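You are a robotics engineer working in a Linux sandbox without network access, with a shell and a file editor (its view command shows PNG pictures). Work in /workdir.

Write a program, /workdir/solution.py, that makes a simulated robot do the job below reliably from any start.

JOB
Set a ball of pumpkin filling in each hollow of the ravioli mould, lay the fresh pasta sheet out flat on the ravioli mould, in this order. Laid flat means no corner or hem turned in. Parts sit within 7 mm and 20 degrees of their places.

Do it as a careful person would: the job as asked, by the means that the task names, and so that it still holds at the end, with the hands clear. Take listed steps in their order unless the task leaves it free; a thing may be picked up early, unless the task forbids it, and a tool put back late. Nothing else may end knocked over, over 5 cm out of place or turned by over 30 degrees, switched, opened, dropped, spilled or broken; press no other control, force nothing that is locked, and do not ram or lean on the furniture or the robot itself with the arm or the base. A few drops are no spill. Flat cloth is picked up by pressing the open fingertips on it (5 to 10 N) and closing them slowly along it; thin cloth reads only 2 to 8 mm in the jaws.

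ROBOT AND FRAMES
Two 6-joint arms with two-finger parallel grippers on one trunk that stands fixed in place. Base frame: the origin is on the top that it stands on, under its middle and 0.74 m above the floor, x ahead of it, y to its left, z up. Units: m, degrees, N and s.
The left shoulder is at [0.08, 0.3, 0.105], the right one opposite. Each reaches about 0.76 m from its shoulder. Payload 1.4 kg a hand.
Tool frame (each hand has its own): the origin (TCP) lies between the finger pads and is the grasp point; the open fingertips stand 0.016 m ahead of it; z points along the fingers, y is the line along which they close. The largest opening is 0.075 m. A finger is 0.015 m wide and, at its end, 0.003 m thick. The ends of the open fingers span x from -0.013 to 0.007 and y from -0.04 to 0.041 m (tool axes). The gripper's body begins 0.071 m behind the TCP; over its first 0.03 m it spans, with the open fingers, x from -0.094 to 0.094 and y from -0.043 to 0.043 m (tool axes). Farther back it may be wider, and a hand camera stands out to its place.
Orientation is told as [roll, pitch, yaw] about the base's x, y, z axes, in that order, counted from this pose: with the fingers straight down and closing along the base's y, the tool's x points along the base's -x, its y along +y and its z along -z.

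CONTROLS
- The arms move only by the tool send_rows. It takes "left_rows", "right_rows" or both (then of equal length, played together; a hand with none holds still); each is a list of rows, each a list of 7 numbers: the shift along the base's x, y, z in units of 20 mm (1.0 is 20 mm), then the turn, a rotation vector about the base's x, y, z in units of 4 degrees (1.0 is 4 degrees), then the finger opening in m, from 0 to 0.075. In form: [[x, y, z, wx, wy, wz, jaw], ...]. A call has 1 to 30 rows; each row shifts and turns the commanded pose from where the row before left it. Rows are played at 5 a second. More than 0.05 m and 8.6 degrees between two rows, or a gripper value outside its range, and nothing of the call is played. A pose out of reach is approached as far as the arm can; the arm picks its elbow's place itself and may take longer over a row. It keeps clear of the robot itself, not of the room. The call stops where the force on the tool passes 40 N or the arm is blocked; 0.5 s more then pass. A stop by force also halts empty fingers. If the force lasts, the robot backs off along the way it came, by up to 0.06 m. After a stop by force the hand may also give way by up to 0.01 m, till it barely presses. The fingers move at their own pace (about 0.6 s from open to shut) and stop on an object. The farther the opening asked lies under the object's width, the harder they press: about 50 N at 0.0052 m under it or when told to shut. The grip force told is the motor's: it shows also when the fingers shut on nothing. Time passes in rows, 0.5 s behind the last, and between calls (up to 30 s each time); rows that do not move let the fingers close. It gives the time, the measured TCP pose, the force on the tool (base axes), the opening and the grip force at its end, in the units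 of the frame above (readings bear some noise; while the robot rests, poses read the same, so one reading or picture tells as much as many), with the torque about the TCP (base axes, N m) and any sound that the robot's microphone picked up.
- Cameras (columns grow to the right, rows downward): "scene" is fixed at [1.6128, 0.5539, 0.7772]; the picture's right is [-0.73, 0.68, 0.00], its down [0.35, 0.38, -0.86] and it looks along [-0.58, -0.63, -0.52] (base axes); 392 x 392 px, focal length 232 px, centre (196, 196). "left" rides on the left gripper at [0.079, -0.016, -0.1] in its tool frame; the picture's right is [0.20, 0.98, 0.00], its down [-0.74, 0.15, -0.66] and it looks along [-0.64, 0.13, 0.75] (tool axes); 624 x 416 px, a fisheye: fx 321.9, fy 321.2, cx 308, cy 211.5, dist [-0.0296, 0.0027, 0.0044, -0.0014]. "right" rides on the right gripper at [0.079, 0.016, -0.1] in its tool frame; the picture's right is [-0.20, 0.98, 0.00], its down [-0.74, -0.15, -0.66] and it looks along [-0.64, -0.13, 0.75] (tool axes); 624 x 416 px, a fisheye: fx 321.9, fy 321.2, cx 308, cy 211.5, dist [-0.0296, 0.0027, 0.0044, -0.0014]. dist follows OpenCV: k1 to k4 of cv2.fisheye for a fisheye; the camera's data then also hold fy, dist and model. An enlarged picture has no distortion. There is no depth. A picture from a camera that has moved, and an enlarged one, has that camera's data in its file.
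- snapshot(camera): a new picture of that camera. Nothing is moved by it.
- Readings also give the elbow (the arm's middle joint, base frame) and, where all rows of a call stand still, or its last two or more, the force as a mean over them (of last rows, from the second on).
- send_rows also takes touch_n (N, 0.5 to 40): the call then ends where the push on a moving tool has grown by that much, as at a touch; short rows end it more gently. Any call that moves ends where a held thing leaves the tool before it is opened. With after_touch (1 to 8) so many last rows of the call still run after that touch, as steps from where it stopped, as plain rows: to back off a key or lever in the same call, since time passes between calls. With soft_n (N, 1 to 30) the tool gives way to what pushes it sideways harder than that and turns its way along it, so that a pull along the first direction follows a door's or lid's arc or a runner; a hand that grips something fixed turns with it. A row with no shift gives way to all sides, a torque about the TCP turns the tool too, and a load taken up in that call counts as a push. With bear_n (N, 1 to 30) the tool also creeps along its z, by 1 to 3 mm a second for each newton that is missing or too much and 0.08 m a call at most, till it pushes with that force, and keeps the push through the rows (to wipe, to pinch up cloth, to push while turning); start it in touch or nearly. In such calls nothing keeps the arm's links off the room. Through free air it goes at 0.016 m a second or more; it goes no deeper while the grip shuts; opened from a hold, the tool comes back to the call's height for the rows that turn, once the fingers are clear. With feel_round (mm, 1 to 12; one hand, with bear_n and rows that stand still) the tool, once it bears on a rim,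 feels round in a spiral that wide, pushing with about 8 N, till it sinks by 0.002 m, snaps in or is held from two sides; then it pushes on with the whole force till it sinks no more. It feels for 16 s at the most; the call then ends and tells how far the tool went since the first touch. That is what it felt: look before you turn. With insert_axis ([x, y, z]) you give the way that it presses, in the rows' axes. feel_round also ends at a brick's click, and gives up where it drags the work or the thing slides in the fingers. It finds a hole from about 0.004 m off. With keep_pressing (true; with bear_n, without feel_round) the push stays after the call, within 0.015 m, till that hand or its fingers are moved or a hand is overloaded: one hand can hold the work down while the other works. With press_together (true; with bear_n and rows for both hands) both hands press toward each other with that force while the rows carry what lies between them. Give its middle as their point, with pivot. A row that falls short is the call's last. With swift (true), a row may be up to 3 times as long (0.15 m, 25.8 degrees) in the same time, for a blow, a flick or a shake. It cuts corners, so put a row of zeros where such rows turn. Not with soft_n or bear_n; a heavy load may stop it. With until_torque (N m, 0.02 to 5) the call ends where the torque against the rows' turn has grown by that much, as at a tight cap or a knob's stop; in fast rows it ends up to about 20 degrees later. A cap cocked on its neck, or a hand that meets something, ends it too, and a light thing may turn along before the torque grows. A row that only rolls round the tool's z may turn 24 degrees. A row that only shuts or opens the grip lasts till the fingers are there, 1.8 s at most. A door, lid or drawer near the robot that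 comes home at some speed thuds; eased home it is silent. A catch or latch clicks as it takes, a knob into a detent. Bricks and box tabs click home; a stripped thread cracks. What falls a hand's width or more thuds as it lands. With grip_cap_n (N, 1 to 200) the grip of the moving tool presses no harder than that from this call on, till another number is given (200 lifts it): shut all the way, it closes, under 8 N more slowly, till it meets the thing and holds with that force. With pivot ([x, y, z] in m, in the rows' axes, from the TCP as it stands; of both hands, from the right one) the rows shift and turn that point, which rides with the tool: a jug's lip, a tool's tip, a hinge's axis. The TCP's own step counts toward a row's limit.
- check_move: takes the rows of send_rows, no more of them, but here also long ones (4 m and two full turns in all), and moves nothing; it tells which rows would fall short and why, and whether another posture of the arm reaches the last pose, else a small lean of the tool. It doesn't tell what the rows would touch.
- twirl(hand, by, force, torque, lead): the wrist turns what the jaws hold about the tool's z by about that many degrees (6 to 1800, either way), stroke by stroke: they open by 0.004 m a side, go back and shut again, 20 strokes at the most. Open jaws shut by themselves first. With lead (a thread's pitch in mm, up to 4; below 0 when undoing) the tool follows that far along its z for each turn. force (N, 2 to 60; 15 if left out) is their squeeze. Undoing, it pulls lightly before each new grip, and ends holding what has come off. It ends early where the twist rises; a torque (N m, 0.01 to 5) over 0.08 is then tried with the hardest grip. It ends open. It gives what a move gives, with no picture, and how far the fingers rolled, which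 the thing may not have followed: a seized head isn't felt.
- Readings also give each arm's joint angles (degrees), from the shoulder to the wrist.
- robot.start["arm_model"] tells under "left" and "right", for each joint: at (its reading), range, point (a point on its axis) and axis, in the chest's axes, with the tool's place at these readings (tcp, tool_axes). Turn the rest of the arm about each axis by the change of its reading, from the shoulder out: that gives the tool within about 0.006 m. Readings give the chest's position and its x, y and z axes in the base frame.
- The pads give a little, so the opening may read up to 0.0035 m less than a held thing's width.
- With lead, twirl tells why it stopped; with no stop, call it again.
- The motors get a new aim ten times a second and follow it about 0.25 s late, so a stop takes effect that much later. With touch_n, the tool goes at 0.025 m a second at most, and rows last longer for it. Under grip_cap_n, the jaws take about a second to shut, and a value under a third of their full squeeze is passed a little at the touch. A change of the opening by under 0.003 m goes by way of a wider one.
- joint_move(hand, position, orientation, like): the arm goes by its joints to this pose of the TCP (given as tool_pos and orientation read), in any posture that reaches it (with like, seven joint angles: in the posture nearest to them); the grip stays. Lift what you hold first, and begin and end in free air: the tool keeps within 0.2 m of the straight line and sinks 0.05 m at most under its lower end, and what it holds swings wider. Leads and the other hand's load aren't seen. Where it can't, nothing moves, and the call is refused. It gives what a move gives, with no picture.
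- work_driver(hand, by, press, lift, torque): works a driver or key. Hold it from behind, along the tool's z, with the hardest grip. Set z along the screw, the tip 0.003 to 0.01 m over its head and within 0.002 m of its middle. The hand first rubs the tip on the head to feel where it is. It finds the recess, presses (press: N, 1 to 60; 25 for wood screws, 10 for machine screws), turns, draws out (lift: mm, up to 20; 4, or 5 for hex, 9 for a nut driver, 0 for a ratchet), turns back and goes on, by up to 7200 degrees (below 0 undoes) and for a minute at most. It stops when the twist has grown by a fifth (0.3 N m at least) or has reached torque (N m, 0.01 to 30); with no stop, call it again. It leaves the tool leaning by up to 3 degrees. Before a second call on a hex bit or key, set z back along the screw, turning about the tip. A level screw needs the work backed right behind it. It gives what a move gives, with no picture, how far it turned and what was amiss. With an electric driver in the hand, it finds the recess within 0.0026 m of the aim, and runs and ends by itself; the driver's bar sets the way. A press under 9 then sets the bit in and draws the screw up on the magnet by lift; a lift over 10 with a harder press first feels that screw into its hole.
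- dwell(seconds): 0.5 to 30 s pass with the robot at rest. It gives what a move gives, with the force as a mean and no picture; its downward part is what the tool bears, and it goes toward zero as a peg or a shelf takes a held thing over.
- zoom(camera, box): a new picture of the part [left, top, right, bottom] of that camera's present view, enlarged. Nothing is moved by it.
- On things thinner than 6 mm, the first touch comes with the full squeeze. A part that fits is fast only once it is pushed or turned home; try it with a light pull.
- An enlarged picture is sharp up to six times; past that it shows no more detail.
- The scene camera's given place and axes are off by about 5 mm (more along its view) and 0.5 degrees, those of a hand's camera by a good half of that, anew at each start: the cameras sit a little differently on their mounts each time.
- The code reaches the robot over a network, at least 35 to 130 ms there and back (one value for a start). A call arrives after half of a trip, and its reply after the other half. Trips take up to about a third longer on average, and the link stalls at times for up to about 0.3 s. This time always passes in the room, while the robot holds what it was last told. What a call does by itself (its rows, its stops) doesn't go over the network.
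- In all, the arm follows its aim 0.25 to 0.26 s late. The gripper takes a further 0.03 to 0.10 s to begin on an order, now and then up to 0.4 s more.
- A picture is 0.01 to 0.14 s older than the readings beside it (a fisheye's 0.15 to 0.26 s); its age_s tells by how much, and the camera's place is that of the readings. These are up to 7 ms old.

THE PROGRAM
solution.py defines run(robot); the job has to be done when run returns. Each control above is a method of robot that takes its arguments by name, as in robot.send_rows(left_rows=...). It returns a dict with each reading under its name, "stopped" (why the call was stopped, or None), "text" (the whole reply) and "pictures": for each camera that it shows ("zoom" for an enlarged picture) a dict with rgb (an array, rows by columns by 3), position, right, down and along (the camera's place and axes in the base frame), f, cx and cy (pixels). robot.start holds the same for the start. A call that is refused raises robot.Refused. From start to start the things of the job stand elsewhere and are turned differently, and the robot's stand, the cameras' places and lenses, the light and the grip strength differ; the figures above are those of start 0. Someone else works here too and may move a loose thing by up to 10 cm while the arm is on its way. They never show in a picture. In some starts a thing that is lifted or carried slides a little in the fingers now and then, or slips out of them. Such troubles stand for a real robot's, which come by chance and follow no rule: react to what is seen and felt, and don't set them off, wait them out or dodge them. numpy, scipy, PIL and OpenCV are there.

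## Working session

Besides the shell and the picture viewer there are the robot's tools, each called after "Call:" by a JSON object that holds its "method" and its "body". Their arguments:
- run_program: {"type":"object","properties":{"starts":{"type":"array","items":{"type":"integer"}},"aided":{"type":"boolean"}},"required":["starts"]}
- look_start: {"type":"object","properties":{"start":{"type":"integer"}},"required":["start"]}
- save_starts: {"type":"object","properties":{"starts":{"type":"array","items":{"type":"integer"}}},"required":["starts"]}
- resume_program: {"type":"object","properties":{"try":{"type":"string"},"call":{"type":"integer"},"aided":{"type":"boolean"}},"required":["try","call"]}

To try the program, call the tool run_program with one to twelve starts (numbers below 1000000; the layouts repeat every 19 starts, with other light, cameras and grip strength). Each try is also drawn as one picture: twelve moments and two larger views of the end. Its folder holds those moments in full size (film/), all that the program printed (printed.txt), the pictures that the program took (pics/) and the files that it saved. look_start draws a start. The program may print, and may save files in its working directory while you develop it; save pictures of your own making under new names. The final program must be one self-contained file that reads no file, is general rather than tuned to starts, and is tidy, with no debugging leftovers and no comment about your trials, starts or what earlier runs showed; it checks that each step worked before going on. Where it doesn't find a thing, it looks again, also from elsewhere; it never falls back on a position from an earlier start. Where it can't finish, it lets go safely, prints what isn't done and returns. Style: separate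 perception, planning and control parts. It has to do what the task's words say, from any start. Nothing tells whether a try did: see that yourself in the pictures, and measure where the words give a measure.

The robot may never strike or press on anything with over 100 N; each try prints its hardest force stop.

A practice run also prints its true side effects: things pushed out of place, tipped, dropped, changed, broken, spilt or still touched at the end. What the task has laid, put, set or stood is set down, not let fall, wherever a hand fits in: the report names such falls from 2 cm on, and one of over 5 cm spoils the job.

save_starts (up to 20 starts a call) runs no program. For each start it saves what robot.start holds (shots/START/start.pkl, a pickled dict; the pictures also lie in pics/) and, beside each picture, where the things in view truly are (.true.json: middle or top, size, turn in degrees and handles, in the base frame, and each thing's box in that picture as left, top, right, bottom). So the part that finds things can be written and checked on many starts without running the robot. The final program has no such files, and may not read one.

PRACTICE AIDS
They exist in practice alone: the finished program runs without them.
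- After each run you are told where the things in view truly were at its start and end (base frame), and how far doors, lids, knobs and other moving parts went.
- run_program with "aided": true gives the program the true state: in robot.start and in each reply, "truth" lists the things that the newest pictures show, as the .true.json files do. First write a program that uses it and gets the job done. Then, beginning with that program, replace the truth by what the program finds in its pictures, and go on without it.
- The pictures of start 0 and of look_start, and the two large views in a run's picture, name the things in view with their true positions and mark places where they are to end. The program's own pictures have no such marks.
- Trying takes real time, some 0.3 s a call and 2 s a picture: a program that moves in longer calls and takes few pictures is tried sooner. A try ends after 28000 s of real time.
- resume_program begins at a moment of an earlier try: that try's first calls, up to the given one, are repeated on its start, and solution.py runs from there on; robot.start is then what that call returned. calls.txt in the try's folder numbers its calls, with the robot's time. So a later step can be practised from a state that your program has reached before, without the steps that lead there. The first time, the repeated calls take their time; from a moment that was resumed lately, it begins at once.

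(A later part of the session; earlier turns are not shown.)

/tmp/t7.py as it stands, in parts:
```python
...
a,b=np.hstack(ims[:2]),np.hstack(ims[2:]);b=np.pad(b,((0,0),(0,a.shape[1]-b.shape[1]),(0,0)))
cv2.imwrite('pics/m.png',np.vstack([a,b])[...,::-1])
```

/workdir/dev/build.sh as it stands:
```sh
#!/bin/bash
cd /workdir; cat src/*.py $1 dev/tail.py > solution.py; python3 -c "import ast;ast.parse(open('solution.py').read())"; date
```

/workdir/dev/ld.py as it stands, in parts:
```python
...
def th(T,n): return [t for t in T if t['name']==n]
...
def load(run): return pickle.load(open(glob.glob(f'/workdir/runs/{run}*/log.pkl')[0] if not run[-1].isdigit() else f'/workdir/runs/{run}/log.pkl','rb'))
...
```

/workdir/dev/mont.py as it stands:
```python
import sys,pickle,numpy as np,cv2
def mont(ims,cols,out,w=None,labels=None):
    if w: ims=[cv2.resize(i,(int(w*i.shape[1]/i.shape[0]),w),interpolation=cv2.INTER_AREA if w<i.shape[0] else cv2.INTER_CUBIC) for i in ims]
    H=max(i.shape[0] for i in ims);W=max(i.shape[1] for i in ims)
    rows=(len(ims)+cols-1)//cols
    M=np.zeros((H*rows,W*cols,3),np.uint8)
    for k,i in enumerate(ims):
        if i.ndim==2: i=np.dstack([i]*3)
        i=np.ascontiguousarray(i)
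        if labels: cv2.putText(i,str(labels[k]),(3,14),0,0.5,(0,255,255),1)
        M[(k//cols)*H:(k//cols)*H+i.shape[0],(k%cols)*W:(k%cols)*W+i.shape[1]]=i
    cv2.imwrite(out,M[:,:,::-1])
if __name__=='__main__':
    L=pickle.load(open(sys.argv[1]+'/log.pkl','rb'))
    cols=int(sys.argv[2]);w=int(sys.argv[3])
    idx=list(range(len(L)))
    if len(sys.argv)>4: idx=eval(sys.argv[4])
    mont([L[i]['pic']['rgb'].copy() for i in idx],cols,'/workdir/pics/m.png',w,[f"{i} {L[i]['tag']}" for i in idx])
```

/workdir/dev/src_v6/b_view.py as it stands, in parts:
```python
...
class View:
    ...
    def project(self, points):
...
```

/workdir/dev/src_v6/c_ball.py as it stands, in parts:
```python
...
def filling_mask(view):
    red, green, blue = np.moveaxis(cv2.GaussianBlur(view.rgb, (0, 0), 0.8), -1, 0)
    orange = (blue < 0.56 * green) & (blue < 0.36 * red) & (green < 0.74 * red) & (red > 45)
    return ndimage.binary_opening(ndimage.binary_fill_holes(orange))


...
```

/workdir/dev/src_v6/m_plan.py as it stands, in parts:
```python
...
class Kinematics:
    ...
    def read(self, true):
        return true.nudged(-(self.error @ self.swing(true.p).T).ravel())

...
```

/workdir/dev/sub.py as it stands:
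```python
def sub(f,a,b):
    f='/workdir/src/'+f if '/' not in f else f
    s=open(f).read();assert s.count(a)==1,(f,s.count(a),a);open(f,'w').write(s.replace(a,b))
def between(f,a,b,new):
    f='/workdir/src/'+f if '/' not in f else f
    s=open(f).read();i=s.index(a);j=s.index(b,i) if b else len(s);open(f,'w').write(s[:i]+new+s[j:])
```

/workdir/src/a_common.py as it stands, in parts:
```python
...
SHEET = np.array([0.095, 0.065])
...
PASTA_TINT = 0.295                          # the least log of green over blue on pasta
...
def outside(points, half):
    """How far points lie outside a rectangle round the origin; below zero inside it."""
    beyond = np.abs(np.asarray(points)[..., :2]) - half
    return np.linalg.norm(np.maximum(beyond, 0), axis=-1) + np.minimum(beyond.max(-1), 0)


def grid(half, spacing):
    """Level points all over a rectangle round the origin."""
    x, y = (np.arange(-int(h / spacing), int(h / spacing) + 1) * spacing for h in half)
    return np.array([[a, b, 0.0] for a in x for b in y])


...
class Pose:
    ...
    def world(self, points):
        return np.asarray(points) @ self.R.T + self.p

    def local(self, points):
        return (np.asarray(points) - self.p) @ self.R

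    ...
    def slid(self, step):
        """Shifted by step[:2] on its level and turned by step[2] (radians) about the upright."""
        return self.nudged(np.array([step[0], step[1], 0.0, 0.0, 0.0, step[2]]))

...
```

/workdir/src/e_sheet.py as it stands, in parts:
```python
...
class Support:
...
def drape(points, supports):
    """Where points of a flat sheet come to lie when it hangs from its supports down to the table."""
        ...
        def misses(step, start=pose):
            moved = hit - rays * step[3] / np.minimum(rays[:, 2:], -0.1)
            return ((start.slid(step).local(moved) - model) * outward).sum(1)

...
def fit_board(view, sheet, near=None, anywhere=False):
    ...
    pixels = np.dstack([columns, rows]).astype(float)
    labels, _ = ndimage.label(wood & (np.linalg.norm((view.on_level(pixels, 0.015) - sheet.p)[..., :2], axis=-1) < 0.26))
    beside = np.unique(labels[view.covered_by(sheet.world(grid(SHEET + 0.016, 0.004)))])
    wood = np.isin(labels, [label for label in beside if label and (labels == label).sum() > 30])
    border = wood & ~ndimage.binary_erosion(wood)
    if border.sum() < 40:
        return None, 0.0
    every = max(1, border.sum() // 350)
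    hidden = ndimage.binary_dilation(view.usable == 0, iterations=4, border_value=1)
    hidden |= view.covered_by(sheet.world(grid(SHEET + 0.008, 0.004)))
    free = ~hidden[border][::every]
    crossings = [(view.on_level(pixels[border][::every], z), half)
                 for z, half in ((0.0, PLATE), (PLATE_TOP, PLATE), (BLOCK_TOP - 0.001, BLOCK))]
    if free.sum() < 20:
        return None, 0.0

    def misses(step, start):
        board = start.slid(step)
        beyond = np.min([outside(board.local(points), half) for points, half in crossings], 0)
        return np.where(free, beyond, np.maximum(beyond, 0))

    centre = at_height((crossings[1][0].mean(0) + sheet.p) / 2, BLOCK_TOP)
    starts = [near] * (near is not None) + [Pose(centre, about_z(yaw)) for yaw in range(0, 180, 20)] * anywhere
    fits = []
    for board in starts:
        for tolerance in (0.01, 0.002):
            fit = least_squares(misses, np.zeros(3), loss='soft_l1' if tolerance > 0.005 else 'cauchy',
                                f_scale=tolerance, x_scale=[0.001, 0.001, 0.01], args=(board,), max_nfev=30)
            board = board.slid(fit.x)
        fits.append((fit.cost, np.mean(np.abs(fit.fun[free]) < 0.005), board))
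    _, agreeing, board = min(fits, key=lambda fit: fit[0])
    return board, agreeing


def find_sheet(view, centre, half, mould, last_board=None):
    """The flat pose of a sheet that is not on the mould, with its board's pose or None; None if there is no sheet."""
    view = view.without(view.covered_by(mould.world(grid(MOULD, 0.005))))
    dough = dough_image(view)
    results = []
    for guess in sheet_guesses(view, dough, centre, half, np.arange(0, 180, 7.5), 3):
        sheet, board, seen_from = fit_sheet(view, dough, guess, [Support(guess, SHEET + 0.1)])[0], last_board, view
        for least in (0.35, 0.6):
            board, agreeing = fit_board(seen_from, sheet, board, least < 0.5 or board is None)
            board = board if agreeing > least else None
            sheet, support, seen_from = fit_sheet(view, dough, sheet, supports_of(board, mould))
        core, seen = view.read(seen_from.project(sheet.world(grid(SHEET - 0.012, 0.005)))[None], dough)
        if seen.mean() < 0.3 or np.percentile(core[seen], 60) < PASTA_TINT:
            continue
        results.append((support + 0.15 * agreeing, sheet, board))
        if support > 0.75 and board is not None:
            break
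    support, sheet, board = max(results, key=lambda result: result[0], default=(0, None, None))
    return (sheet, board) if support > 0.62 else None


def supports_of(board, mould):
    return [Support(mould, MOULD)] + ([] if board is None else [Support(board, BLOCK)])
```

View /workdir/pics/m.png

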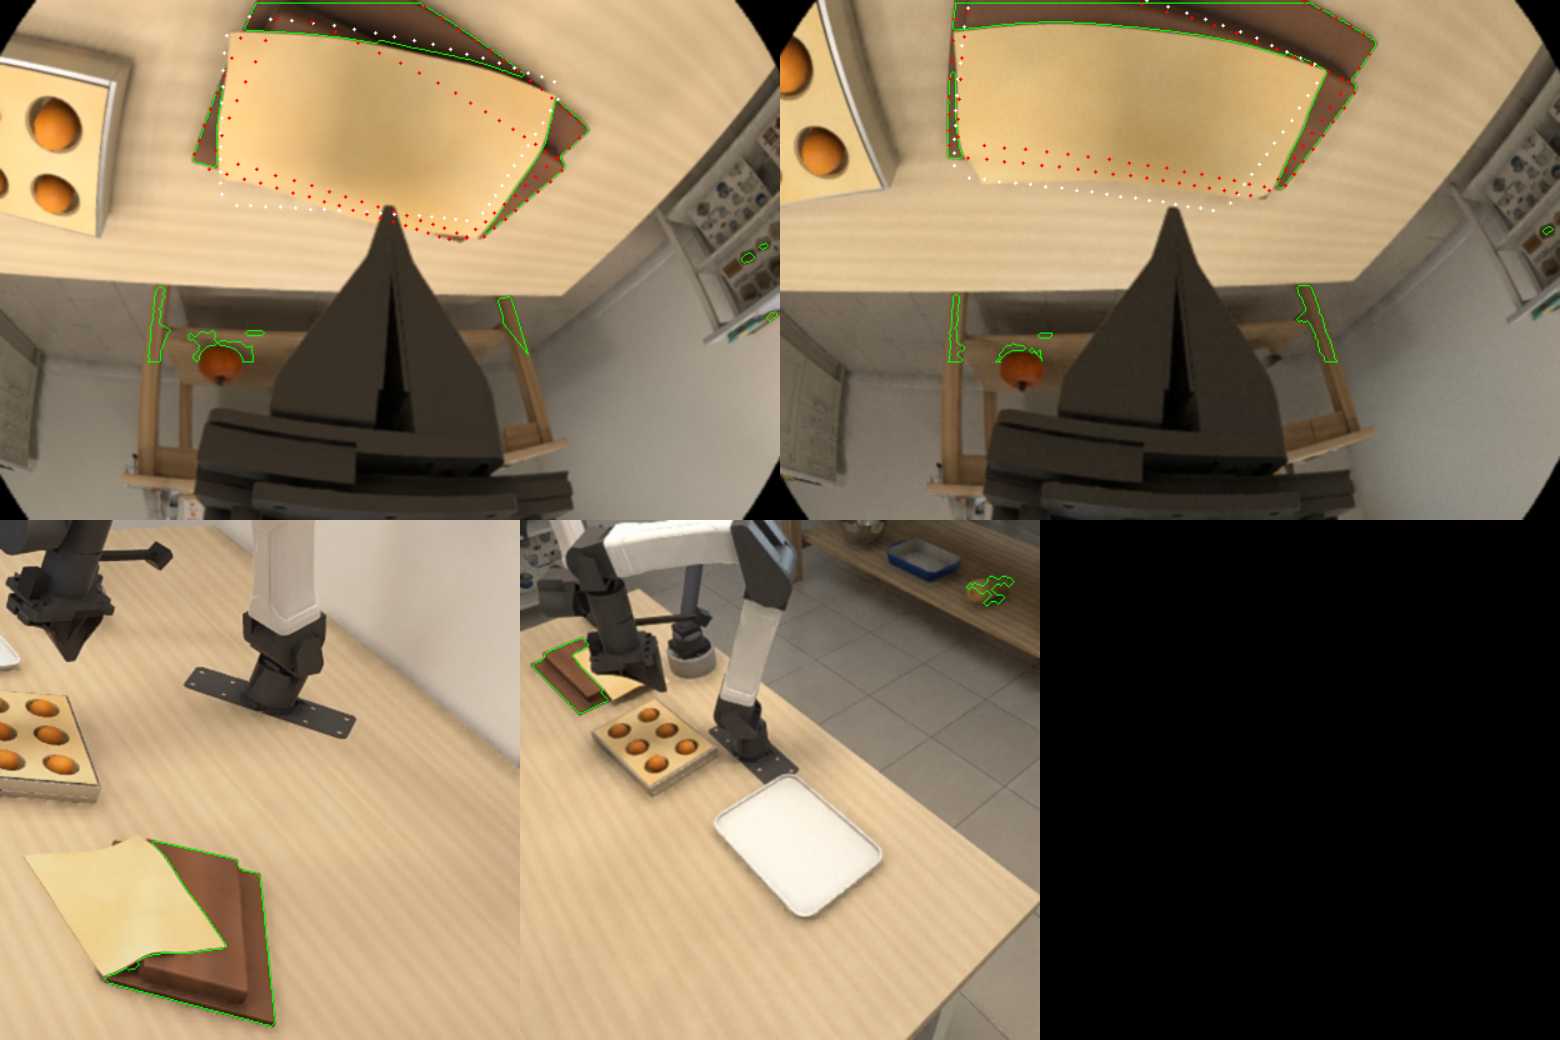

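```bash
cd /workdir && python3 - <<'E'
exec(open('dev/sub.py').read())
sub('src/e_sheet.py',"""    hidden = ndimage.binary_dilation(view.usable == 0, iterations=4, border_value=1)
""","""    hidden = ndimage.binary_dilation((view.usable == 0) | (view.rgb[..., 1] < 20), iterations=4, border_value=1)
""")
sub('src/e_sheet.py',"for least in (0.35, 0.6):","for least in (0.35, 0.55):")
sub('src/e_sheet.py',"""        core, seen = view.read(seen_from.project(sheet.world(grid(SHEET - 0.012, 0.005)))[None], dough)
        if seen.mean() < 0.3 or np.percentile(core[seen], 60) < PASTA_TINT:
            continue
""","""        if not is_pasta(seen_from, dough, sheet):
            continue
""")
sub('src/e_sheet.py',"""def find_sheet(view""","""def is_pasta(view, dough, sheet):
    \"\"\"Whether what lies at a sheet's pose has its colour, and is not the lining of the filled mould.\"\"\"
    pixels = view.project(sheet.world(grid(SHEET - 0.012, 0.005)))[None]
    core, seen = view.read(pixels, dough)
    filling = view.read(pixels, filling_mask(view).astype(np.float32))[0]
    return seen.mean() > 0.3 and np.percentile(core[seen], 60) > PASTA_TINT and filling[seen].mean() < 0.08


def find_sheet(view""")
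E
python3 /tmp/t8.py; dev/build.sh
```

```text
scene 46 none [5 5] median [10.3  1.   2.6  1.3] p90 [20.   2.4  5.4  1.8] max [22.5  2.8  8.8  3.4]
    035_start12 c178 164s [nan nan nan nan]
    035_start14 c392 316s [nan nan nan nan]
    035_start14 c393 316s [nan nan nan nan]
    053_start71 c217 191s [nan nan nan nan]
    053_start71 c218 191s [nan nan nan nan]
hand 64 none [1 1] median [4.2 3.5 3.9 1.4] p90 [10.6  5.9  5.5  2.8] max [27.1  8.9 29.9  4.8]
    030_start2 c167 173s [27.1  1.3 28.4  0.8]
    053_start71 c227 219s [nan nan nan nan]
    053_start75 c215 168s [ 4.   2.2 29.9  4.4]
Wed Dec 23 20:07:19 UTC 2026
```

```bash
cd /workdir && sed -i "s/^go('053_start73',202.*/go('053_start75',215,[0.608,0.276,0]);go('030_start2',167,[0.608,0.276,0]);ims+=[ims[0][:1,:1]*0]*2/; s/for least in (0.35, 0.6)/for least in (0.35, 0.55)/; s/^a,b=.*//; s/np.vstack(\[a,b\])/np.hstack(ims[:2])/" /tmp/t7.py && python3 /tmp/t7.py; python3 - <<'E'
exec(open('/workdir/dev/ld.py').read())
L=load('030_start2');e=[e for e in L if e['tag'].startswith('c167 ')][0];print(e.keys(),th(e['truth'],'fresh pasta sheet'))
E
```

```text
first [601.1 286.9  20. ] 42 0.73 [  0.    0.  -17.6] true board [619. 306.  28.] 68
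  board [632.  305.7  28. ] 64 0.72
  sheet [602.2 284.9  20. ] 44 0.77 [ 0.   0.  -9.9]
  board [610.4 278.2  28. ] 61 0.57
  sheet [601.9 285.5  20. ] 44 0.83 [ 0.   0.  -9.8]
first [579.3 309.9  20. ] 44 0.84 [  0.    0.  -13.4] true board [587. 313.  28.] 37
  board [592.8 312.5  28. ] 38 0.83
  sheet [580.1 309.1  20. ] 44 0.81 [ 0.   0.  -5.6]
  board [586.4 311.   28. ] 36 0.82
  sheet [580.4 308.7  20. ] 44 0.79 [ 0.   0.  -5.3]
dict_keys(['tag', 'cam', 'pic', 'p', 'R', 'w', 'truth', 'true', 'mount']) [{'name': 'fresh pasta sheet', 'centre': [0.597, 0.287, 0.024], 'corners': [[0.573, 0.178, 0.001], [0.707, 0.312, 0.01], [0.617, 0.396, 0.029], [0.487, 0.265, 0.029]], 'top_z': 0.031, 'own_corners': [[0.573, 0.178, 0.001], [0.707, 0.312, 0.01], [0.617, 0.396, 0.029], [0.487, 0.265, 0.029]], 'lies_open': 0.99}]
```

View /workdir/pics/m.png

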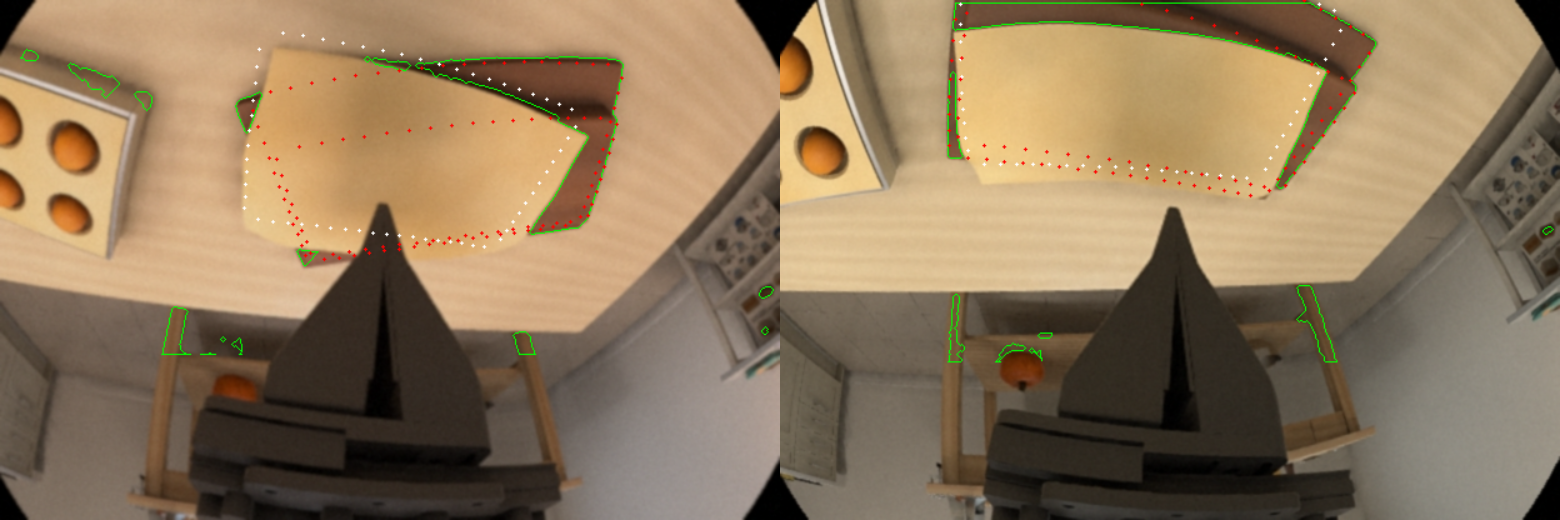

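```bash
cd /workdir && python3 - <<'E'
exec(open('dev/sub.py').read())
between('src/e_sheet.py',"def is_pasta(","def find_sheet(view","""def doubt(view, dough, sheet, supports):
    \"\"\"The share of a sheet's supposed face that shows something else than pasta.\"\"\"
    core, seen = view.read(view.project(drape(sheet.world(grid(SHEET - 0.01, 0.005)), supports))[None], dough)
    return np.mean(core[seen] < 0.15) if seen.mean() > 0.3 and np.percentile(core[seen], 60) > PASTA_TINT else 1.0


""")
sub('src/e_sheet.py',"""        if not is_pasta(seen_from, dough, sheet):
            continue
""","""        support -= 1.5 * doubt(seen_from, dough, sheet, supports_of(board, mould))
""")
sub('src/e_sheet.py',"""    def misses(step, start):
        board = start.slid(step)
        beyond = np.min([outside(board.local(points), half) for points, half in crossings], 0)
        return np.where(free, beyond, np.maximum(beyond, 0))
""","""    def misses(step, start, inward):
        board = start.slid(step)
        beyond = np.min([outside(board.local(points), half) for points, half in crossings], 0)
        return np.maximum(beyond, inward * free * beyond)
""")
sub('src/e_sheet.py',"""        for tolerance in (0.01, 0.002):
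            fit = least_squares(misses, np.zeros(3), loss='soft_l1' if tolerance > 0.005 else 'cauchy',
                                f_scale=tolerance, x_scale=[0.001, 0.001, 0.01], args=(board,), max_nfev=30)
""","""        for loss, tolerance, inward in (('soft_l1', 0.006, 0.3), ('cauchy', 0.002, 1.0)):
            fit = least_squares(misses, np.zeros(3), loss=loss, f_scale=tolerance, x_scale=[0.001, 0.001, 0.01],
                                args=(board, inward), max_nfev=30)
""")
E
python3 /tmp/t8.py
```

```text
scene 46 none [5 5] median [10.3  1.   2.6  1.3] p90 [20.   2.4  5.4  1.8] max [22.5  2.8  8.8  3.4]
    035_start12 c178 164s [nan nan nan nan]
    035_start14 c392 316s [nan nan nan nan]
    035_start14 c393 316s [nan nan nan nan]
    053_start71 c217 191s [nan nan nan nan]
    053_start71 c218 191s [nan nan nan nan]
hand 64 none [1 1] median [4.2 3.5 3.9 1.4] p90 [10.3  5.9  5.3  2.7] max [18.   8.9 11.2  4.8]
    053_start71 c227 219s [nan nan nan nan]
```

```bash
cd /workdir && dev/build.sh && rm -rf dev/src_v6 && cp -r src dev/src_v6
```

```text
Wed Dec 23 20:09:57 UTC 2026
```

Call:
{"method": "run_program", "body": {"starts": [76,77,78,79,82,85,87,88,89,90,91,94]}}

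```text
start 76: the program ran to its end; ended at 254 s after 217 calls; force stops 0; side effects: none; picture: runs/054_start76/film.png
truly, at the start (base frame, m): ravioli mould middle [0.407, 0.087, 0.013], turned 40.0 degrees; pumpkin filling ball middle [0.243, -0.103, 0.018], turned -117.0 degrees; fresh pasta sheet middle [0.596, 0.286, 0.023], its own corners [[0.577, 0.172, 0.026], [0.704, 0.307, 0.001], [0.618, 0.396, 0.03], [0.488, 0.267, 0.026]], 99% lying open; ravioli mould top [0.407, 0.087, 0.026], turned 40.0 degrees; pasta board middle [0.566, 0.305, 0.014], turned 81.0 degrees; white platter middle [0.169, -0.124, 0.006], turned 46.0 degrees
truly, at the end (base frame, m): ravioli mould middle [0.407, 0.087, 0.013], turned 40.0 degrees; pumpkin filling ball middle [0.475, 0.104, 0.021], turned 107.0 degrees; pumpkin filling ball middle [0.427, 0.063, 0.021], turned 44.0 degrees; pumpkin filling ball middle [0.434, 0.151, 0.021], turned -72.0 degrees; pumpkin filling ball middle [0.381, 0.025, 0.021], turned 26.0 degrees; pumpkin filling ball middle [0.387, 0.111, 0.021], turned -123.0 degrees; pumpkin filling ball middle [0.339, 0.071, 0.021], turned 75.0 degrees; fresh pasta sheet middle [0.407, 0.087, 0.032], its own corners [[0.386, -0.021, 0.027], [0.519, 0.102, 0.027], [0.43, 0.194, 0.027], [0.299, 0.071, 0.027]], 99% lying open; ravioli mould top [0.407, 0.087, 0.026], turned 40.0 degrees; white platter middle [0.169, -0.124, 0.006], turned 46.0 degrees

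start 77: the program ran to its end; ended at 332 s after 285 calls; force stops 0; side effects: none; picture: runs/054_start77/film.png
truly, at the start (base frame, m): ravioli mould middle [0.206, 0.22, 0.013], turned -95.0 degrees; pumpkin filling ball middle [0.104, 0.591, 0.018], turned -90.0 degrees; pumpkin filling ball middle [0.102, 0.52, 0.018], turned -137.0 degrees; pumpkin filling ball middle [0.092, 0.455, 0.018], turned 102.0 degrees; pumpkin filling ball middle [0.178, 0.579, 0.018], turned 169.0 degrees; pumpkin filling ball middle [0.175, 0.516, 0.018], turned 48.0 degrees; pumpkin filling ball middle [0.165, 0.45, 0.018], turned -98.0 degrees; fresh pasta sheet middle [0.131, -0.076, 0.016], its own corners [[0.069, 0.018, 0.001], [0.07, -0.172, 0.001], [0.191, -0.166, 0.029], [0.191, 0.018, 0.032]], 95% lying open; ravioli mould top [0.206, 0.22, 0.026], turned -95.0 degrees; pasta board middle [0.187, -0.112, 0.014], turned -109.0 degrees; white platter middle [0.136, 0.518, 0.006], turned -95.0 degrees
truly, at the end (base frame, m): ravioli mould middle [0.206, 0.22, 0.013], turned -95.0 degrees; fresh pasta sheet middle [0.205, 0.222, 0.032], its own corners [[0.148, 0.319, 0.027], [0.135, 0.133, 0.027], [0.26, 0.126, 0.028], [0.275, 0.302, 0.028]], 98% lying open; ravioli mould top [0.206, 0.22, 0.026], turned -95.0 degrees; white platter middle [0.136, 0.518, 0.006], turned -95.0 degrees; pasta board middle [0.187, -0.112, 0.014], turned -109.0 degrees

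start 78: the program ran to its end; ended at 321 s after 301 calls; force stops 0; side effects: none; picture: runs/054_start78/film.png
truly, at the start (base frame, m): ravioli mould middle [0.4, 0.122, 0.013], turned 49.0 degrees; pumpkin filling ball middle [0.158, -0.207, 0.018], turned 51.0 degrees; pumpkin filling ball middle [0.205, -0.154, 0.018], turned 3.0 degrees; pumpkin filling ball middle [0.254, -0.11, 0.018], turned -117.0 degrees; pumpkin filling ball middle [0.109, -0.151, 0.018], turned -51.0 degrees; pumpkin filling ball middle [0.151, -0.104, 0.018], turned -172.0 degrees; pumpkin filling ball middle [0.201, -0.06, 0.018], turned 42.0 degrees; fresh pasta sheet middle [0.597, 0.287, 0.024], its own corners [[0.573, 0.178, 0.001], [0.707, 0.312, 0.01], [0.617, 0.396, 0.029], [0.487, 0.265, 0.029]], 99% lying open; ravioli mould top [0.4, 0.122, 0.026], turned 49.0 degrees; pasta board middle [0.587, 0.313, 0.014], turned 37.0 degrees; white platter middle [0.18, -0.131, 0.006], turned 45.0 degrees
truly, at the end (base frame, m): ravioli mould middle [0.4, 0.122, 0.013], turned 49.0 degrees; pumpkin filling ball middle [0.464, 0.149, 0.021], turned 110.0 degrees; pumpkin filling ball middle [0.425, 0.102, 0.021], turned 46.0 degrees; pumpkin filling ball middle [0.417, 0.19, 0.021], turned -51.0 degrees; pumpkin filling ball middle [0.378, 0.14, 0.021], turned -121.0 degrees; pumpkin filling ball middle [0.337, 0.099, 0.021], turned 70.0 degrees; fresh pasta sheet middle [0.402, 0.123, 0.032], its own corners [[0.392, 0.012, 0.027], [0.509, 0.157, 0.026], [0.406, 0.232, 0.027], [0.301, 0.084, 0.035]], 98% lying open; ravioli mould top [0.4, 0.122, 0.026], turned 49.0 degrees; white platter middle [0.18, -0.131, 0.006], turned 45.0 degrees

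start 79: the program ran to its end; ended at 378 s after 322 calls; force stops 0; side effects: none; picture: runs/054_start79/film.png
truly, at the start (base frame, m): ravioli mould middle [0.387, 0.072, 0.013], turned 50.0 degrees; pumpkin filling ball middle [0.254, -0.11, 0.018], turned -117.0 degrees; fresh pasta sheet middle [0.597, 0.286, 0.024], its own corners [[0.575, 0.178, 0.001], [0.711, 0.307, 0.023], [0.617, 0.395, 0.029], [0.49, 0.266, 0.015]], 99% lying open; ravioli mould top [0.387, 0.072, 0.026], turned 50.0 degrees; pasta board middle [0.615, 0.325, 0.014], turned 30.0 degrees; white platter middle [0.18, -0.131, 0.006], turned 45.0 degrees
truly, at the end (base frame, m): ravioli mould middle [0.387, 0.072, 0.013], turned 50.0 degrees; pumpkin filling ball middle [0.451, 0.1, 0.021], turned 103.0 degrees; pumpkin filling ball middle [0.411, 0.053, 0.021], turned -20.0 degrees; pumpkin filling ball middle [0.403, 0.142, 0.021], turned -74.0 degrees; pumpkin filling ball middle [0.371, 0.004, 0.021], turned -10.0 degrees; pumpkin filling ball middle [0.365, 0.092, 0.021], turned -131.0 degrees; pumpkin filling ball middle [0.323, 0.045, 0.021], turned 135.0 degrees; fresh pasta sheet middle [0.386, 0.071, 0.032], its own corners [[0.374, -0.043, 0.027], [0.496, 0.101, 0.027], [0.397, 0.181, 0.029], [0.28, 0.044, 0.027]], 100% lying open; ravioli mould top [0.387, 0.072, 0.026], turned 50.0 degrees; white platter middle [0.18, -0.131, 0.006], turned 45.0 degrees

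start 82: the program ran to its end; ended at 298 s after 253 calls; force stops 0; side effects: none; picture: runs/054_start82/film.png
truly, at the start (base frame, m): ravioli mould middle [0.396, 0.1, 0.013], turned 42.0 degrees; fresh pasta sheet middle [0.598, 0.287, 0.024], its own corners [[0.578, 0.18, 0.001], [0.703, 0.309, 0.001], [0.617, 0.396, 0.029], [0.494, 0.266, 0.001]], 98% lying open; ravioli mould top [0.396, 0.1, 0.026], turned 42.0 degrees; pasta board middle [0.615, 0.334, 0.014], turned 76.0 degrees; white platter middle [0.183, -0.129, 0.006], turned 52.0 degrees
truly, at the end (base frame, m): ravioli mould middle [0.396, 0.1, 0.013], turned 42.0 degrees; pumpkin filling ball middle [0.463, 0.118, 0.021], turned 110.0 degrees; pumpkin filling ball middle [0.419, 0.077, 0.021], turned 44.0 degrees; pumpkin filling ball middle [0.422, 0.164, 0.021], turned -67.0 degrees; pumpkin filling ball middle [0.37, 0.033, 0.021], turned -4.0 degrees; pumpkin filling ball middle [0.375, 0.122, 0.021], turned -119.0 degrees; pumpkin filling ball middle [0.329, 0.082, 0.021], turned 76.0 degrees; fresh pasta sheet middle [0.398, 0.101, 0.032], its own corners [[0.381, -0.012, 0.026], [0.509, 0.125, 0.025], [0.413, 0.21, 0.026], [0.291, 0.075, 0.027]], 100% lying open; ravioli mould top [0.396, 0.1, 0.026], turned 42.0 degrees; white platter middle [0.183, -0.129, 0.006], turned 52.0 degrees

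start 85: the program ran to its end; ended at 288 s after 265 calls; force stops 0; side effects: none; picture: runs/054_start85/film.png
truly, at the start (base frame, m): ravioli mould middle [0.213, 0.207, 0.013], turned -80.0 degrees; pumpkin filling ball middle [0.09, 0.589, 0.018], turned -87.0 degrees; pumpkin filling ball middle [0.092, 0.518, 0.018], turned -134.0 degrees; pumpkin filling ball middle [0.085, 0.453, 0.018], turned 105.0 degrees; pumpkin filling ball middle [0.165, 0.581, 0.018], turned 172.0 degrees; pumpkin filling ball middle [0.165, 0.518, 0.018], turned 51.0 degrees; pumpkin filling ball middle [0.159, 0.452, 0.018], turned -95.0 degrees; fresh pasta sheet middle [0.131, -0.075, 0.023], its own corners [[0.07, 0.02, 0.001], [0.072, -0.17, 0.003], [0.193, -0.166, 0.029], [0.193, 0.018, 0.029]], 99% lying open; ravioli mould top [0.213, 0.207, 0.026], turned -80.0 degrees; pasta board middle [0.162, -0.072, 0.014], turned -94.0 degrees; white platter middle [0.126, 0.518, 0.006], turned -92.0 degrees
truly, at the end (base frame, m): ravioli mould middle [0.213, 0.207, 0.013], turned -80.0 degrees; fresh pasta sheet middle [0.21, 0.208, 0.032], its own corners [[0.126, 0.286, 0.027], [0.167, 0.103, 0.027], [0.291, 0.133, 0.028], [0.251, 0.31, 0.027]], 100% lying open; ravioli mould top [0.213, 0.207, 0.026], turned -80.0 degrees; white platter middle [0.126, 0.518, 0.006], turned -92.0 degrees

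start 87: the program ran to its end; ended at 351 s after 311 calls; force stops 0; side effects: none; picture: runs/054_start87/film.png
truly, at the start (base frame, m): ravioli mould middle [0.371, 0.086, 0.013], turned 33.0 degrees; pumpkin filling ball middle [0.253, -0.102, 0.018], turned -117.0 degrees; fresh pasta sheet middle [0.596, 0.288, 0.023], its own corners [[0.571, 0.178, 0.001], [0.705, 0.313, 0.001], [0.617, 0.396, 0.029], [0.487, 0.266, 0.026]], 99% lying open; ravioli mould top [0.371, 0.086, 0.026], turned 33.0 degrees; pasta board middle [0.597, 0.33, 0.014], turned 45.0 degrees; white platter middle [0.179, -0.124, 0.006], turned 46.0 degrees; red tape gun middle [0.554, 0.427, -0.216], turned 45.0 degrees
truly, at the end (base frame, m): ravioli mould middle [0.371, 0.086, 0.013], turned 33.0 degrees; pumpkin filling ball middle [0.439, 0.094, 0.021], turned 107.0 degrees; pumpkin filling ball middle [0.388, 0.059, 0.021], turned 38.0 degrees; pumpkin filling ball middle [0.408, 0.145, 0.021], turned -77.0 degrees; pumpkin filling ball middle [0.337, 0.025, 0.021], turned -13.0 degrees; pumpkin filling ball middle [0.303, 0.079, 0.021], turned -139.0 degrees; pumpkin filling ball middle [0.356, 0.112, 0.021], turned 76.0 degrees; fresh pasta sheet middle [0.371, 0.087, 0.032], its own corners [[0.332, -0.021, 0.027], [0.485, 0.09, 0.026], [0.407, 0.191, 0.026], [0.261, 0.081, 0.027]], 100% lying open; ravioli mould top [0.371, 0.086, 0.026], turned 33.0 degrees

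start 88: the program ran to its end; ended at 358 s after 306 calls; force stops 0; side effects: none; picture: runs/054_start88/film.png
truly, at the start (base frame, m): ravioli mould middle [0.38, 0.093, 0.013], turned 32.0 degrees; pumpkin filling ball middle [0.16, -0.202, 0.018], turned 54.0 degrees; pumpkin filling ball middle [0.203, -0.146, 0.018], turned 7.0 degrees; pumpkin filling ball middle [0.25, -0.099, 0.018], turned -114.0 degrees; pumpkin filling ball middle [0.107, -0.149, 0.018], turned -47.0 degrees; pumpkin filling ball middle [0.147, -0.1, 0.018], turned -168.0 degrees; pumpkin filling ball middle [0.193, -0.052, 0.018], turned 46.0 degrees; fresh pasta sheet middle [0.597, 0.287, 0.016], its own corners [[0.576, 0.177, 0.001], [0.71, 0.312, 0.007], [0.617, 0.393, 0.029], [0.487, 0.266, 0.022]], 96% lying open; ravioli mould top [0.38, 0.093, 0.026], turned 32.0 degrees; pasta board middle [0.578, 0.351, 0.014], turned 18.0 degrees; white platter middle [0.177, -0.124, 0.006], turned 49.0 degrees
truly, at the end (base frame, m): ravioli mould middle [0.38, 0.093, 0.013], turned 32.0 degrees; pumpkin filling ball middle [0.449, 0.098, 0.021], turned 106.0 degrees; pumpkin filling ball middle [0.398, 0.065, 0.021], turned 45.0 degrees; pumpkin filling ball middle [0.418, 0.151, 0.021], turned -71.0 degrees; pumpkin filling ball middle [0.365, 0.119, 0.021], turned -123.0 degrees; pumpkin filling ball middle [0.312, 0.087, 0.021], turned 74.0 degrees; fresh pasta sheet middle [0.38, 0.095, 0.032], its own corners [[0.342, -0.012, 0.027], [0.494, 0.096, 0.026], [0.417, 0.199, 0.026], [0.271, 0.091, 0.027]], 100% lying open; ravioli mould top [0.38, 0.093, 0.026], turned 32.0 degrees; white platter middle [0.177, -0.124, 0.006], turned 49.0 degrees

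start 89: the program ran to its end; ended at 238 s after 203 calls; force stops 0; side effects: none; picture: runs/054_start89/film.png
truly, at the start (base frame, m): ravioli mould middle [0.401, 0.094, 0.013], turned 39.0 degrees; pumpkin filling ball middle [0.262, -0.127, 0.018], turned -120.0 degrees; fresh pasta sheet middle [0.598, 0.286, 0.026], its own corners [[0.577, 0.172, 0.029], [0.711, 0.307, 0.028], [0.62, 0.394, 0.016], [0.494, 0.261, 0.003]], 98% lying open; ravioli mould top [0.401, 0.094, 0.026], turned 39.0 degrees; pasta board middle [0.595, 0.254, 0.014], turned 50.0 degrees; white platter middle [0.187, -0.143, 0.006], turned 42.0 degrees
truly, at the end (base frame, m): ravioli mould middle [0.401, 0.094, 0.013], turned 39.0 degrees; pumpkin filling ball middle [0.468, 0.109, 0.021], turned 101.0 degrees; pumpkin filling ball middle [0.422, 0.069, 0.021], turned 41.0 degrees; pumpkin filling ball middle [0.374, 0.029, 0.021], turned -97.0 degrees; pumpkin filling ball middle [0.431, 0.156, 0.021], turned 9.0 degrees; pumpkin filling ball middle [0.383, 0.118, 0.021], turned -136.0 degrees; pumpkin filling ball middle [0.335, 0.078, 0.021], turned 61.0 degrees; fresh pasta sheet middle [0.402, 0.093, 0.032], its own corners [[0.375, -0.014, 0.028], [0.515, 0.104, 0.027], [0.43, 0.2, 0.027], [0.293, 0.079, 0.027]], 100% lying open; ravioli mould top [0.401, 0.094, 0.026], turned 39.0 degrees; white platter middle [0.187, -0.143, 0.006], turned 42.0 degrees

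start 90: the program ran to its end; ended at 310 s after 286 calls; force stops 0; side effects: none; picture: runs/054_start90/film.png
truly, at the start (base frame, m): ravioli mould middle [0.192, 0.179, 0.013], turned -86.0 degrees; pumpkin filling ball middle [0.091, 0.585, 0.018], turned -84.0 degrees; pumpkin filling ball middle [0.096, 0.514, 0.018], turned -132.0 degrees; pumpkin filling ball middle [0.092, 0.448, 0.018], turned 108.0 degrees; pumpkin filling ball middle [0.167, 0.58, 0.018], turned 174.0 degrees; pumpkin filling ball middle [0.169, 0.517, 0.018], turned 53.0 degrees; pumpkin filling ball middle [0.166, 0.45, 0.018], turned -93.0 degrees; fresh pasta sheet middle [0.131, -0.075, 0.018], its own corners [[0.069, 0.02, 0.001], [0.071, -0.17, 0.001], [0.192, -0.166, 0.029], [0.191, 0.014, 0.015]], 97% lying open; ravioli mould top [0.192, 0.179, 0.026], turned -86.0 degrees; pasta board middle [0.187, -0.12, 0.014], turned -88.0 degrees; white platter middle [0.13, 0.515, 0.006], turned -90.0 degrees
truly, at the end (base frame, m): ravioli mould middle [0.192, 0.179, 0.013], turned -86.0 degrees; pumpkin filling ball middle [0.165, 0.116, 0.021], turned 124.0 degrees; pumpkin filling ball middle [0.219, 0.247, 0.021], turned 151.0 degrees; pumpkin filling ball middle [0.157, 0.239, 0.021], turned -5.0 degrees; pumpkin filling ball middle [0.226, 0.12, 0.021], turned 56.0 degrees; pumpkin filling ball middle [0.223, 0.181, 0.021], turned -48.0 degrees; pumpkin filling ball middle [0.16, 0.178, 0.021], turned -171.0 degrees; fresh pasta sheet middle [0.191, 0.178, 0.032], its own corners [[0.117, 0.262, 0.027], [0.135, 0.079, 0.027], [0.262, 0.094, 0.027], [0.244, 0.273, 0.027]], 100% lying open; ravioli mould top [0.192, 0.179, 0.026], turned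 -86.0 degrees; white platter middle [0.13, 0.515, 0.006], turned -90.0 degrees; gift board middle [0.26, 0.57, -0.241], turned -90.0 degrees

start 91: the program ran to its end; ended at 501 s after 435 calls; force stops 0; side effects: none; picture: runs/054_start91/film.png
truly, at the start (base frame, m): ravioli mould middle [0.395, 0.079, 0.013], turned 60.0 degrees; pumpkin filling ball middle [0.261, -0.12, 0.018], turned -118.0 degrees; pumpkin filling ball middle [0.158, -0.114, 0.018], turned -172.0 degrees; pumpkin filling ball middle [0.207, -0.07, 0.018], turned 42.0 degrees; fresh pasta sheet middle [0.597, 0.287, 0.021], its own corners [[0.573, 0.177, 0.001], [0.707, 0.313, 0.002], [0.618, 0.395, 0.029], [0.489, 0.265, 0.022]], 96% lying open; ravioli mould top [0.395, 0.079, 0.026], turned 60.0 degrees; pasta board middle [0.599, 0.339, 0.014], turned 36.0 degrees; white platter middle [0.187, -0.141, 0.006], turned 45.0 degrees
truly, at the end (base frame, m): ravioli mould middle [0.395, 0.079, 0.013], turned 60.0 degrees; pumpkin filling ball middle [0.45, 0.121, 0.021], turned 103.0 degrees; pumpkin filling ball middle [0.392, 0.01, 0.021], turned 35.0 degrees; pumpkin filling ball middle [0.423, 0.063, 0.021], turned -88.0 degrees; pumpkin filling ball middle [0.4, 0.149, 0.021], turned -21.0 degrees; pumpkin filling ball middle [0.337, 0.04, 0.021], turned -140.0 degrees; pumpkin filling ball middle [0.369, 0.095, 0.021], turned 76.0 degrees; fresh pasta sheet middle [0.405, 0.12, 0.027], its own corners [[0.517, 0.137, 0.021], [0.357, 0.217, 0.001], [0.302, 0.1, 0.006], [0.457, 0.025, 0.022]], 96% lying open; ravioli mould top [0.395, 0.079, 0.026], turned 60.0 degrees; white platter middle [0.187, -0.141, 0.006], turned 45.0 degrees
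Not done: the sheet is not seen to lie flat on the middle of the mould

start 94: the program ran to its end; ended at 334 s after 341 calls; force stops 0; side effects: none; picture: runs/054_start94/film.png
truly, at the start (base frame, m): ravioli mould middle [0.409, 0.084, 0.013], turned 26.0 degrees; pumpkin filling ball middle [0.156, -0.214, 0.018], turned 45.0 degrees; pumpkin filling ball middle [0.208, -0.165, 0.018], turned -3.0 degrees; pumpkin filling ball middle [0.261, -0.126, 0.018], turned -123.0 degrees; pumpkin filling ball middle [0.112, -0.153, 0.018], turned -56.0 degrees; pumpkin filling ball middle [0.159, -0.111, 0.018], turned -177.0 degrees; pumpkin filling ball middle [0.213, -0.071, 0.018], turned 37.0 degrees; fresh pasta sheet middle [0.598, 0.286, 0.026], its own corners [[0.577, 0.175, 0.017], [0.707, 0.308, 0.013], [0.617, 0.396, 0.029], [0.494, 0.265, 0.001]], 99% lying open; ravioli mould top [0.409, 0.084, 0.026], turned 26.0 degrees; pasta board middle [0.619, 0.306, 0.014], turned 68.0 degrees; white platter middle [0.186, -0.14, 0.006], turned 39.0 degrees
truly, at the end (base frame, m): ravioli mould middle [0.409, 0.084, 0.013], turned 26.0 degrees; pumpkin filling ball middle [0.479, 0.084, 0.021], turned 123.0 degrees; pumpkin filling ball middle [0.453, 0.14, 0.021], turned -78.0 degrees; pumpkin filling ball middle [0.396, 0.111, 0.021], turned -132.0 degrees; pumpkin filling ball middle [0.339, 0.085, 0.021], turned 67.0 degrees; fresh pasta sheet middle [0.408, 0.083, 0.032], its own corners [[0.361, -0.02, 0.025], [0.521, 0.077, 0.027], [0.453, 0.183, 0.025], [0.301, 0.094, 0.027]], 100% lying open; ravioli mould top [0.409, 0.084, 0.026], turned 26.0 degrees; white platter middle [0.186, -0.14, 0.006], turned 39.0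 degrees
```

```bash
cd /workdir; grep -v -E "stops so far| put |inspect" runs/054_start91/dbg.txt | cut -c1-170 | tail -75
```

```text
[10 10s] gains [101.3 100.   99.6]
[10 10s] survey left [397.3  70.8  26. ] -125.7
[167 162s] survey left [394.8  73.8  25.8] -125.9
[171 167s] sheet [600.4 281.1] -140.9 footing -17 
[183 184s] bears 6.5 6.6
[183 184s] slide [16. 40.] True [ 3.8 -1.5 -1.3]
[190 196s] sheet [634.2 310. ] -134.7 footing -9 
[201 213s] bears 7.0 5.1
[201 213s] slide [-12.  24.] True [-1.3 -3.1 -1.7]
[207 223s] sheet [627.7 333. ] -138.2 footing 16 
[208 223s] hold left 1 -24 [0, 0, 0, 0, 0, 0, 0]
[214 233s] lane [398.1  76.1  28.6] -120.2 skew -4.5 [ 0.2 -0.  -1.9]
[217 236s] survey left [396.   74.7  25.9] -125.7
[220 240s]    hem [-3.2  1.9  0. ] -0.8 0.91
[230 251s] bears 8.2 10.4
[231 251s]    hem [-0.1  0.7  0. ] 0.4 0.99
[231 251s] touch 0.7 [67.8 -2.2  8.7] 0.1
[234 257s] pinched 0.0
[239 263s] sheet [625.4 330.9] -138.4 footing 13 
[239 263s] rock 3.0
[240 263s] hold left 1 -24 [0, 0, 0, 0, 0, 0, 0]
[246 273s] lane [398.   75.9  29. ] -120.4 skew -4.4 [ 0.3 -0.  -2.1]
[249 276s] survey left [396.   74.7  26. ] -125.7
[251 281s] resync [-2.5 -1.5  3.2] [0.2 0.2 0.5]
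[253 282s]    hem [-3.6  3.5  0. ] -0.5 0.91
[262 291s] bears 6.9 10.2
[263 291s]    hem [2.  3.3 0. ] -0.3 0.99
[263 291s] touch 0.8 [63.6 -1.3  8.6] 0.2
[266 298s] pinched 3.1
[267 304s] entry  2.9
[268 304s]    mould at entry [-37.  -29.2   0. ] 90.0
[269 311s] entry  2.9
[270 311s]    mould not seen at entry
[270 311s] rocks [-4, -15, -28, -28, -28, -24, -12]
[272 320s] resync [ 3.9 -1.5  0.7] [-0.3 -0.1 -0.4]
[275 323s] end [57.5  0.1 12.7] 2.9
[280 329s] laid [0.1 1.2] 1 1188  
[288 339s] bears 4.2 9.0
[288 339s] nudge [67.6  0.   0. ] [12.9  0.   0. ] 0 0 [65.6 -1.3  0.6] [2.2 0.2 9.4]
[291 342s] nudged [78.  -2.6  0.5] [-3.8  3.2  5.9]
[295 346s] laid [ 6.9 -1.1] 2 818  
[308 361s] bears 0.5 0.4
[312 365s] laid [ 6.9 -1.1] 1 843  
[325 379s] bears 0.4 1.2
[329 383s] laid [ 6.9 -1. ] 1 837  
[342 398s] bears 0.7 0.8
[346 402s] laid [ 5.9 -1.4] 1 814  
[359 416s] bears 0.0 -0.9
[363 420s] laid [ 6.9 -1. ] 0 879  
[376 434s] bears 0.6 1.4
[380 438s] laid [ 6.8 -1.7] 0 828  
[393 453s] bears 0.6 1.6
[397 457s] laid [ 5.9 -1.4] 0 852  
[410 471s] bears 0.3 0.4
[414 475s] laid [ 6.  -0.6] 1 836  
[427 490s] bears 0.4 1.0
[431 493s] laid [ 5.9 -1.2] 0 830  
```

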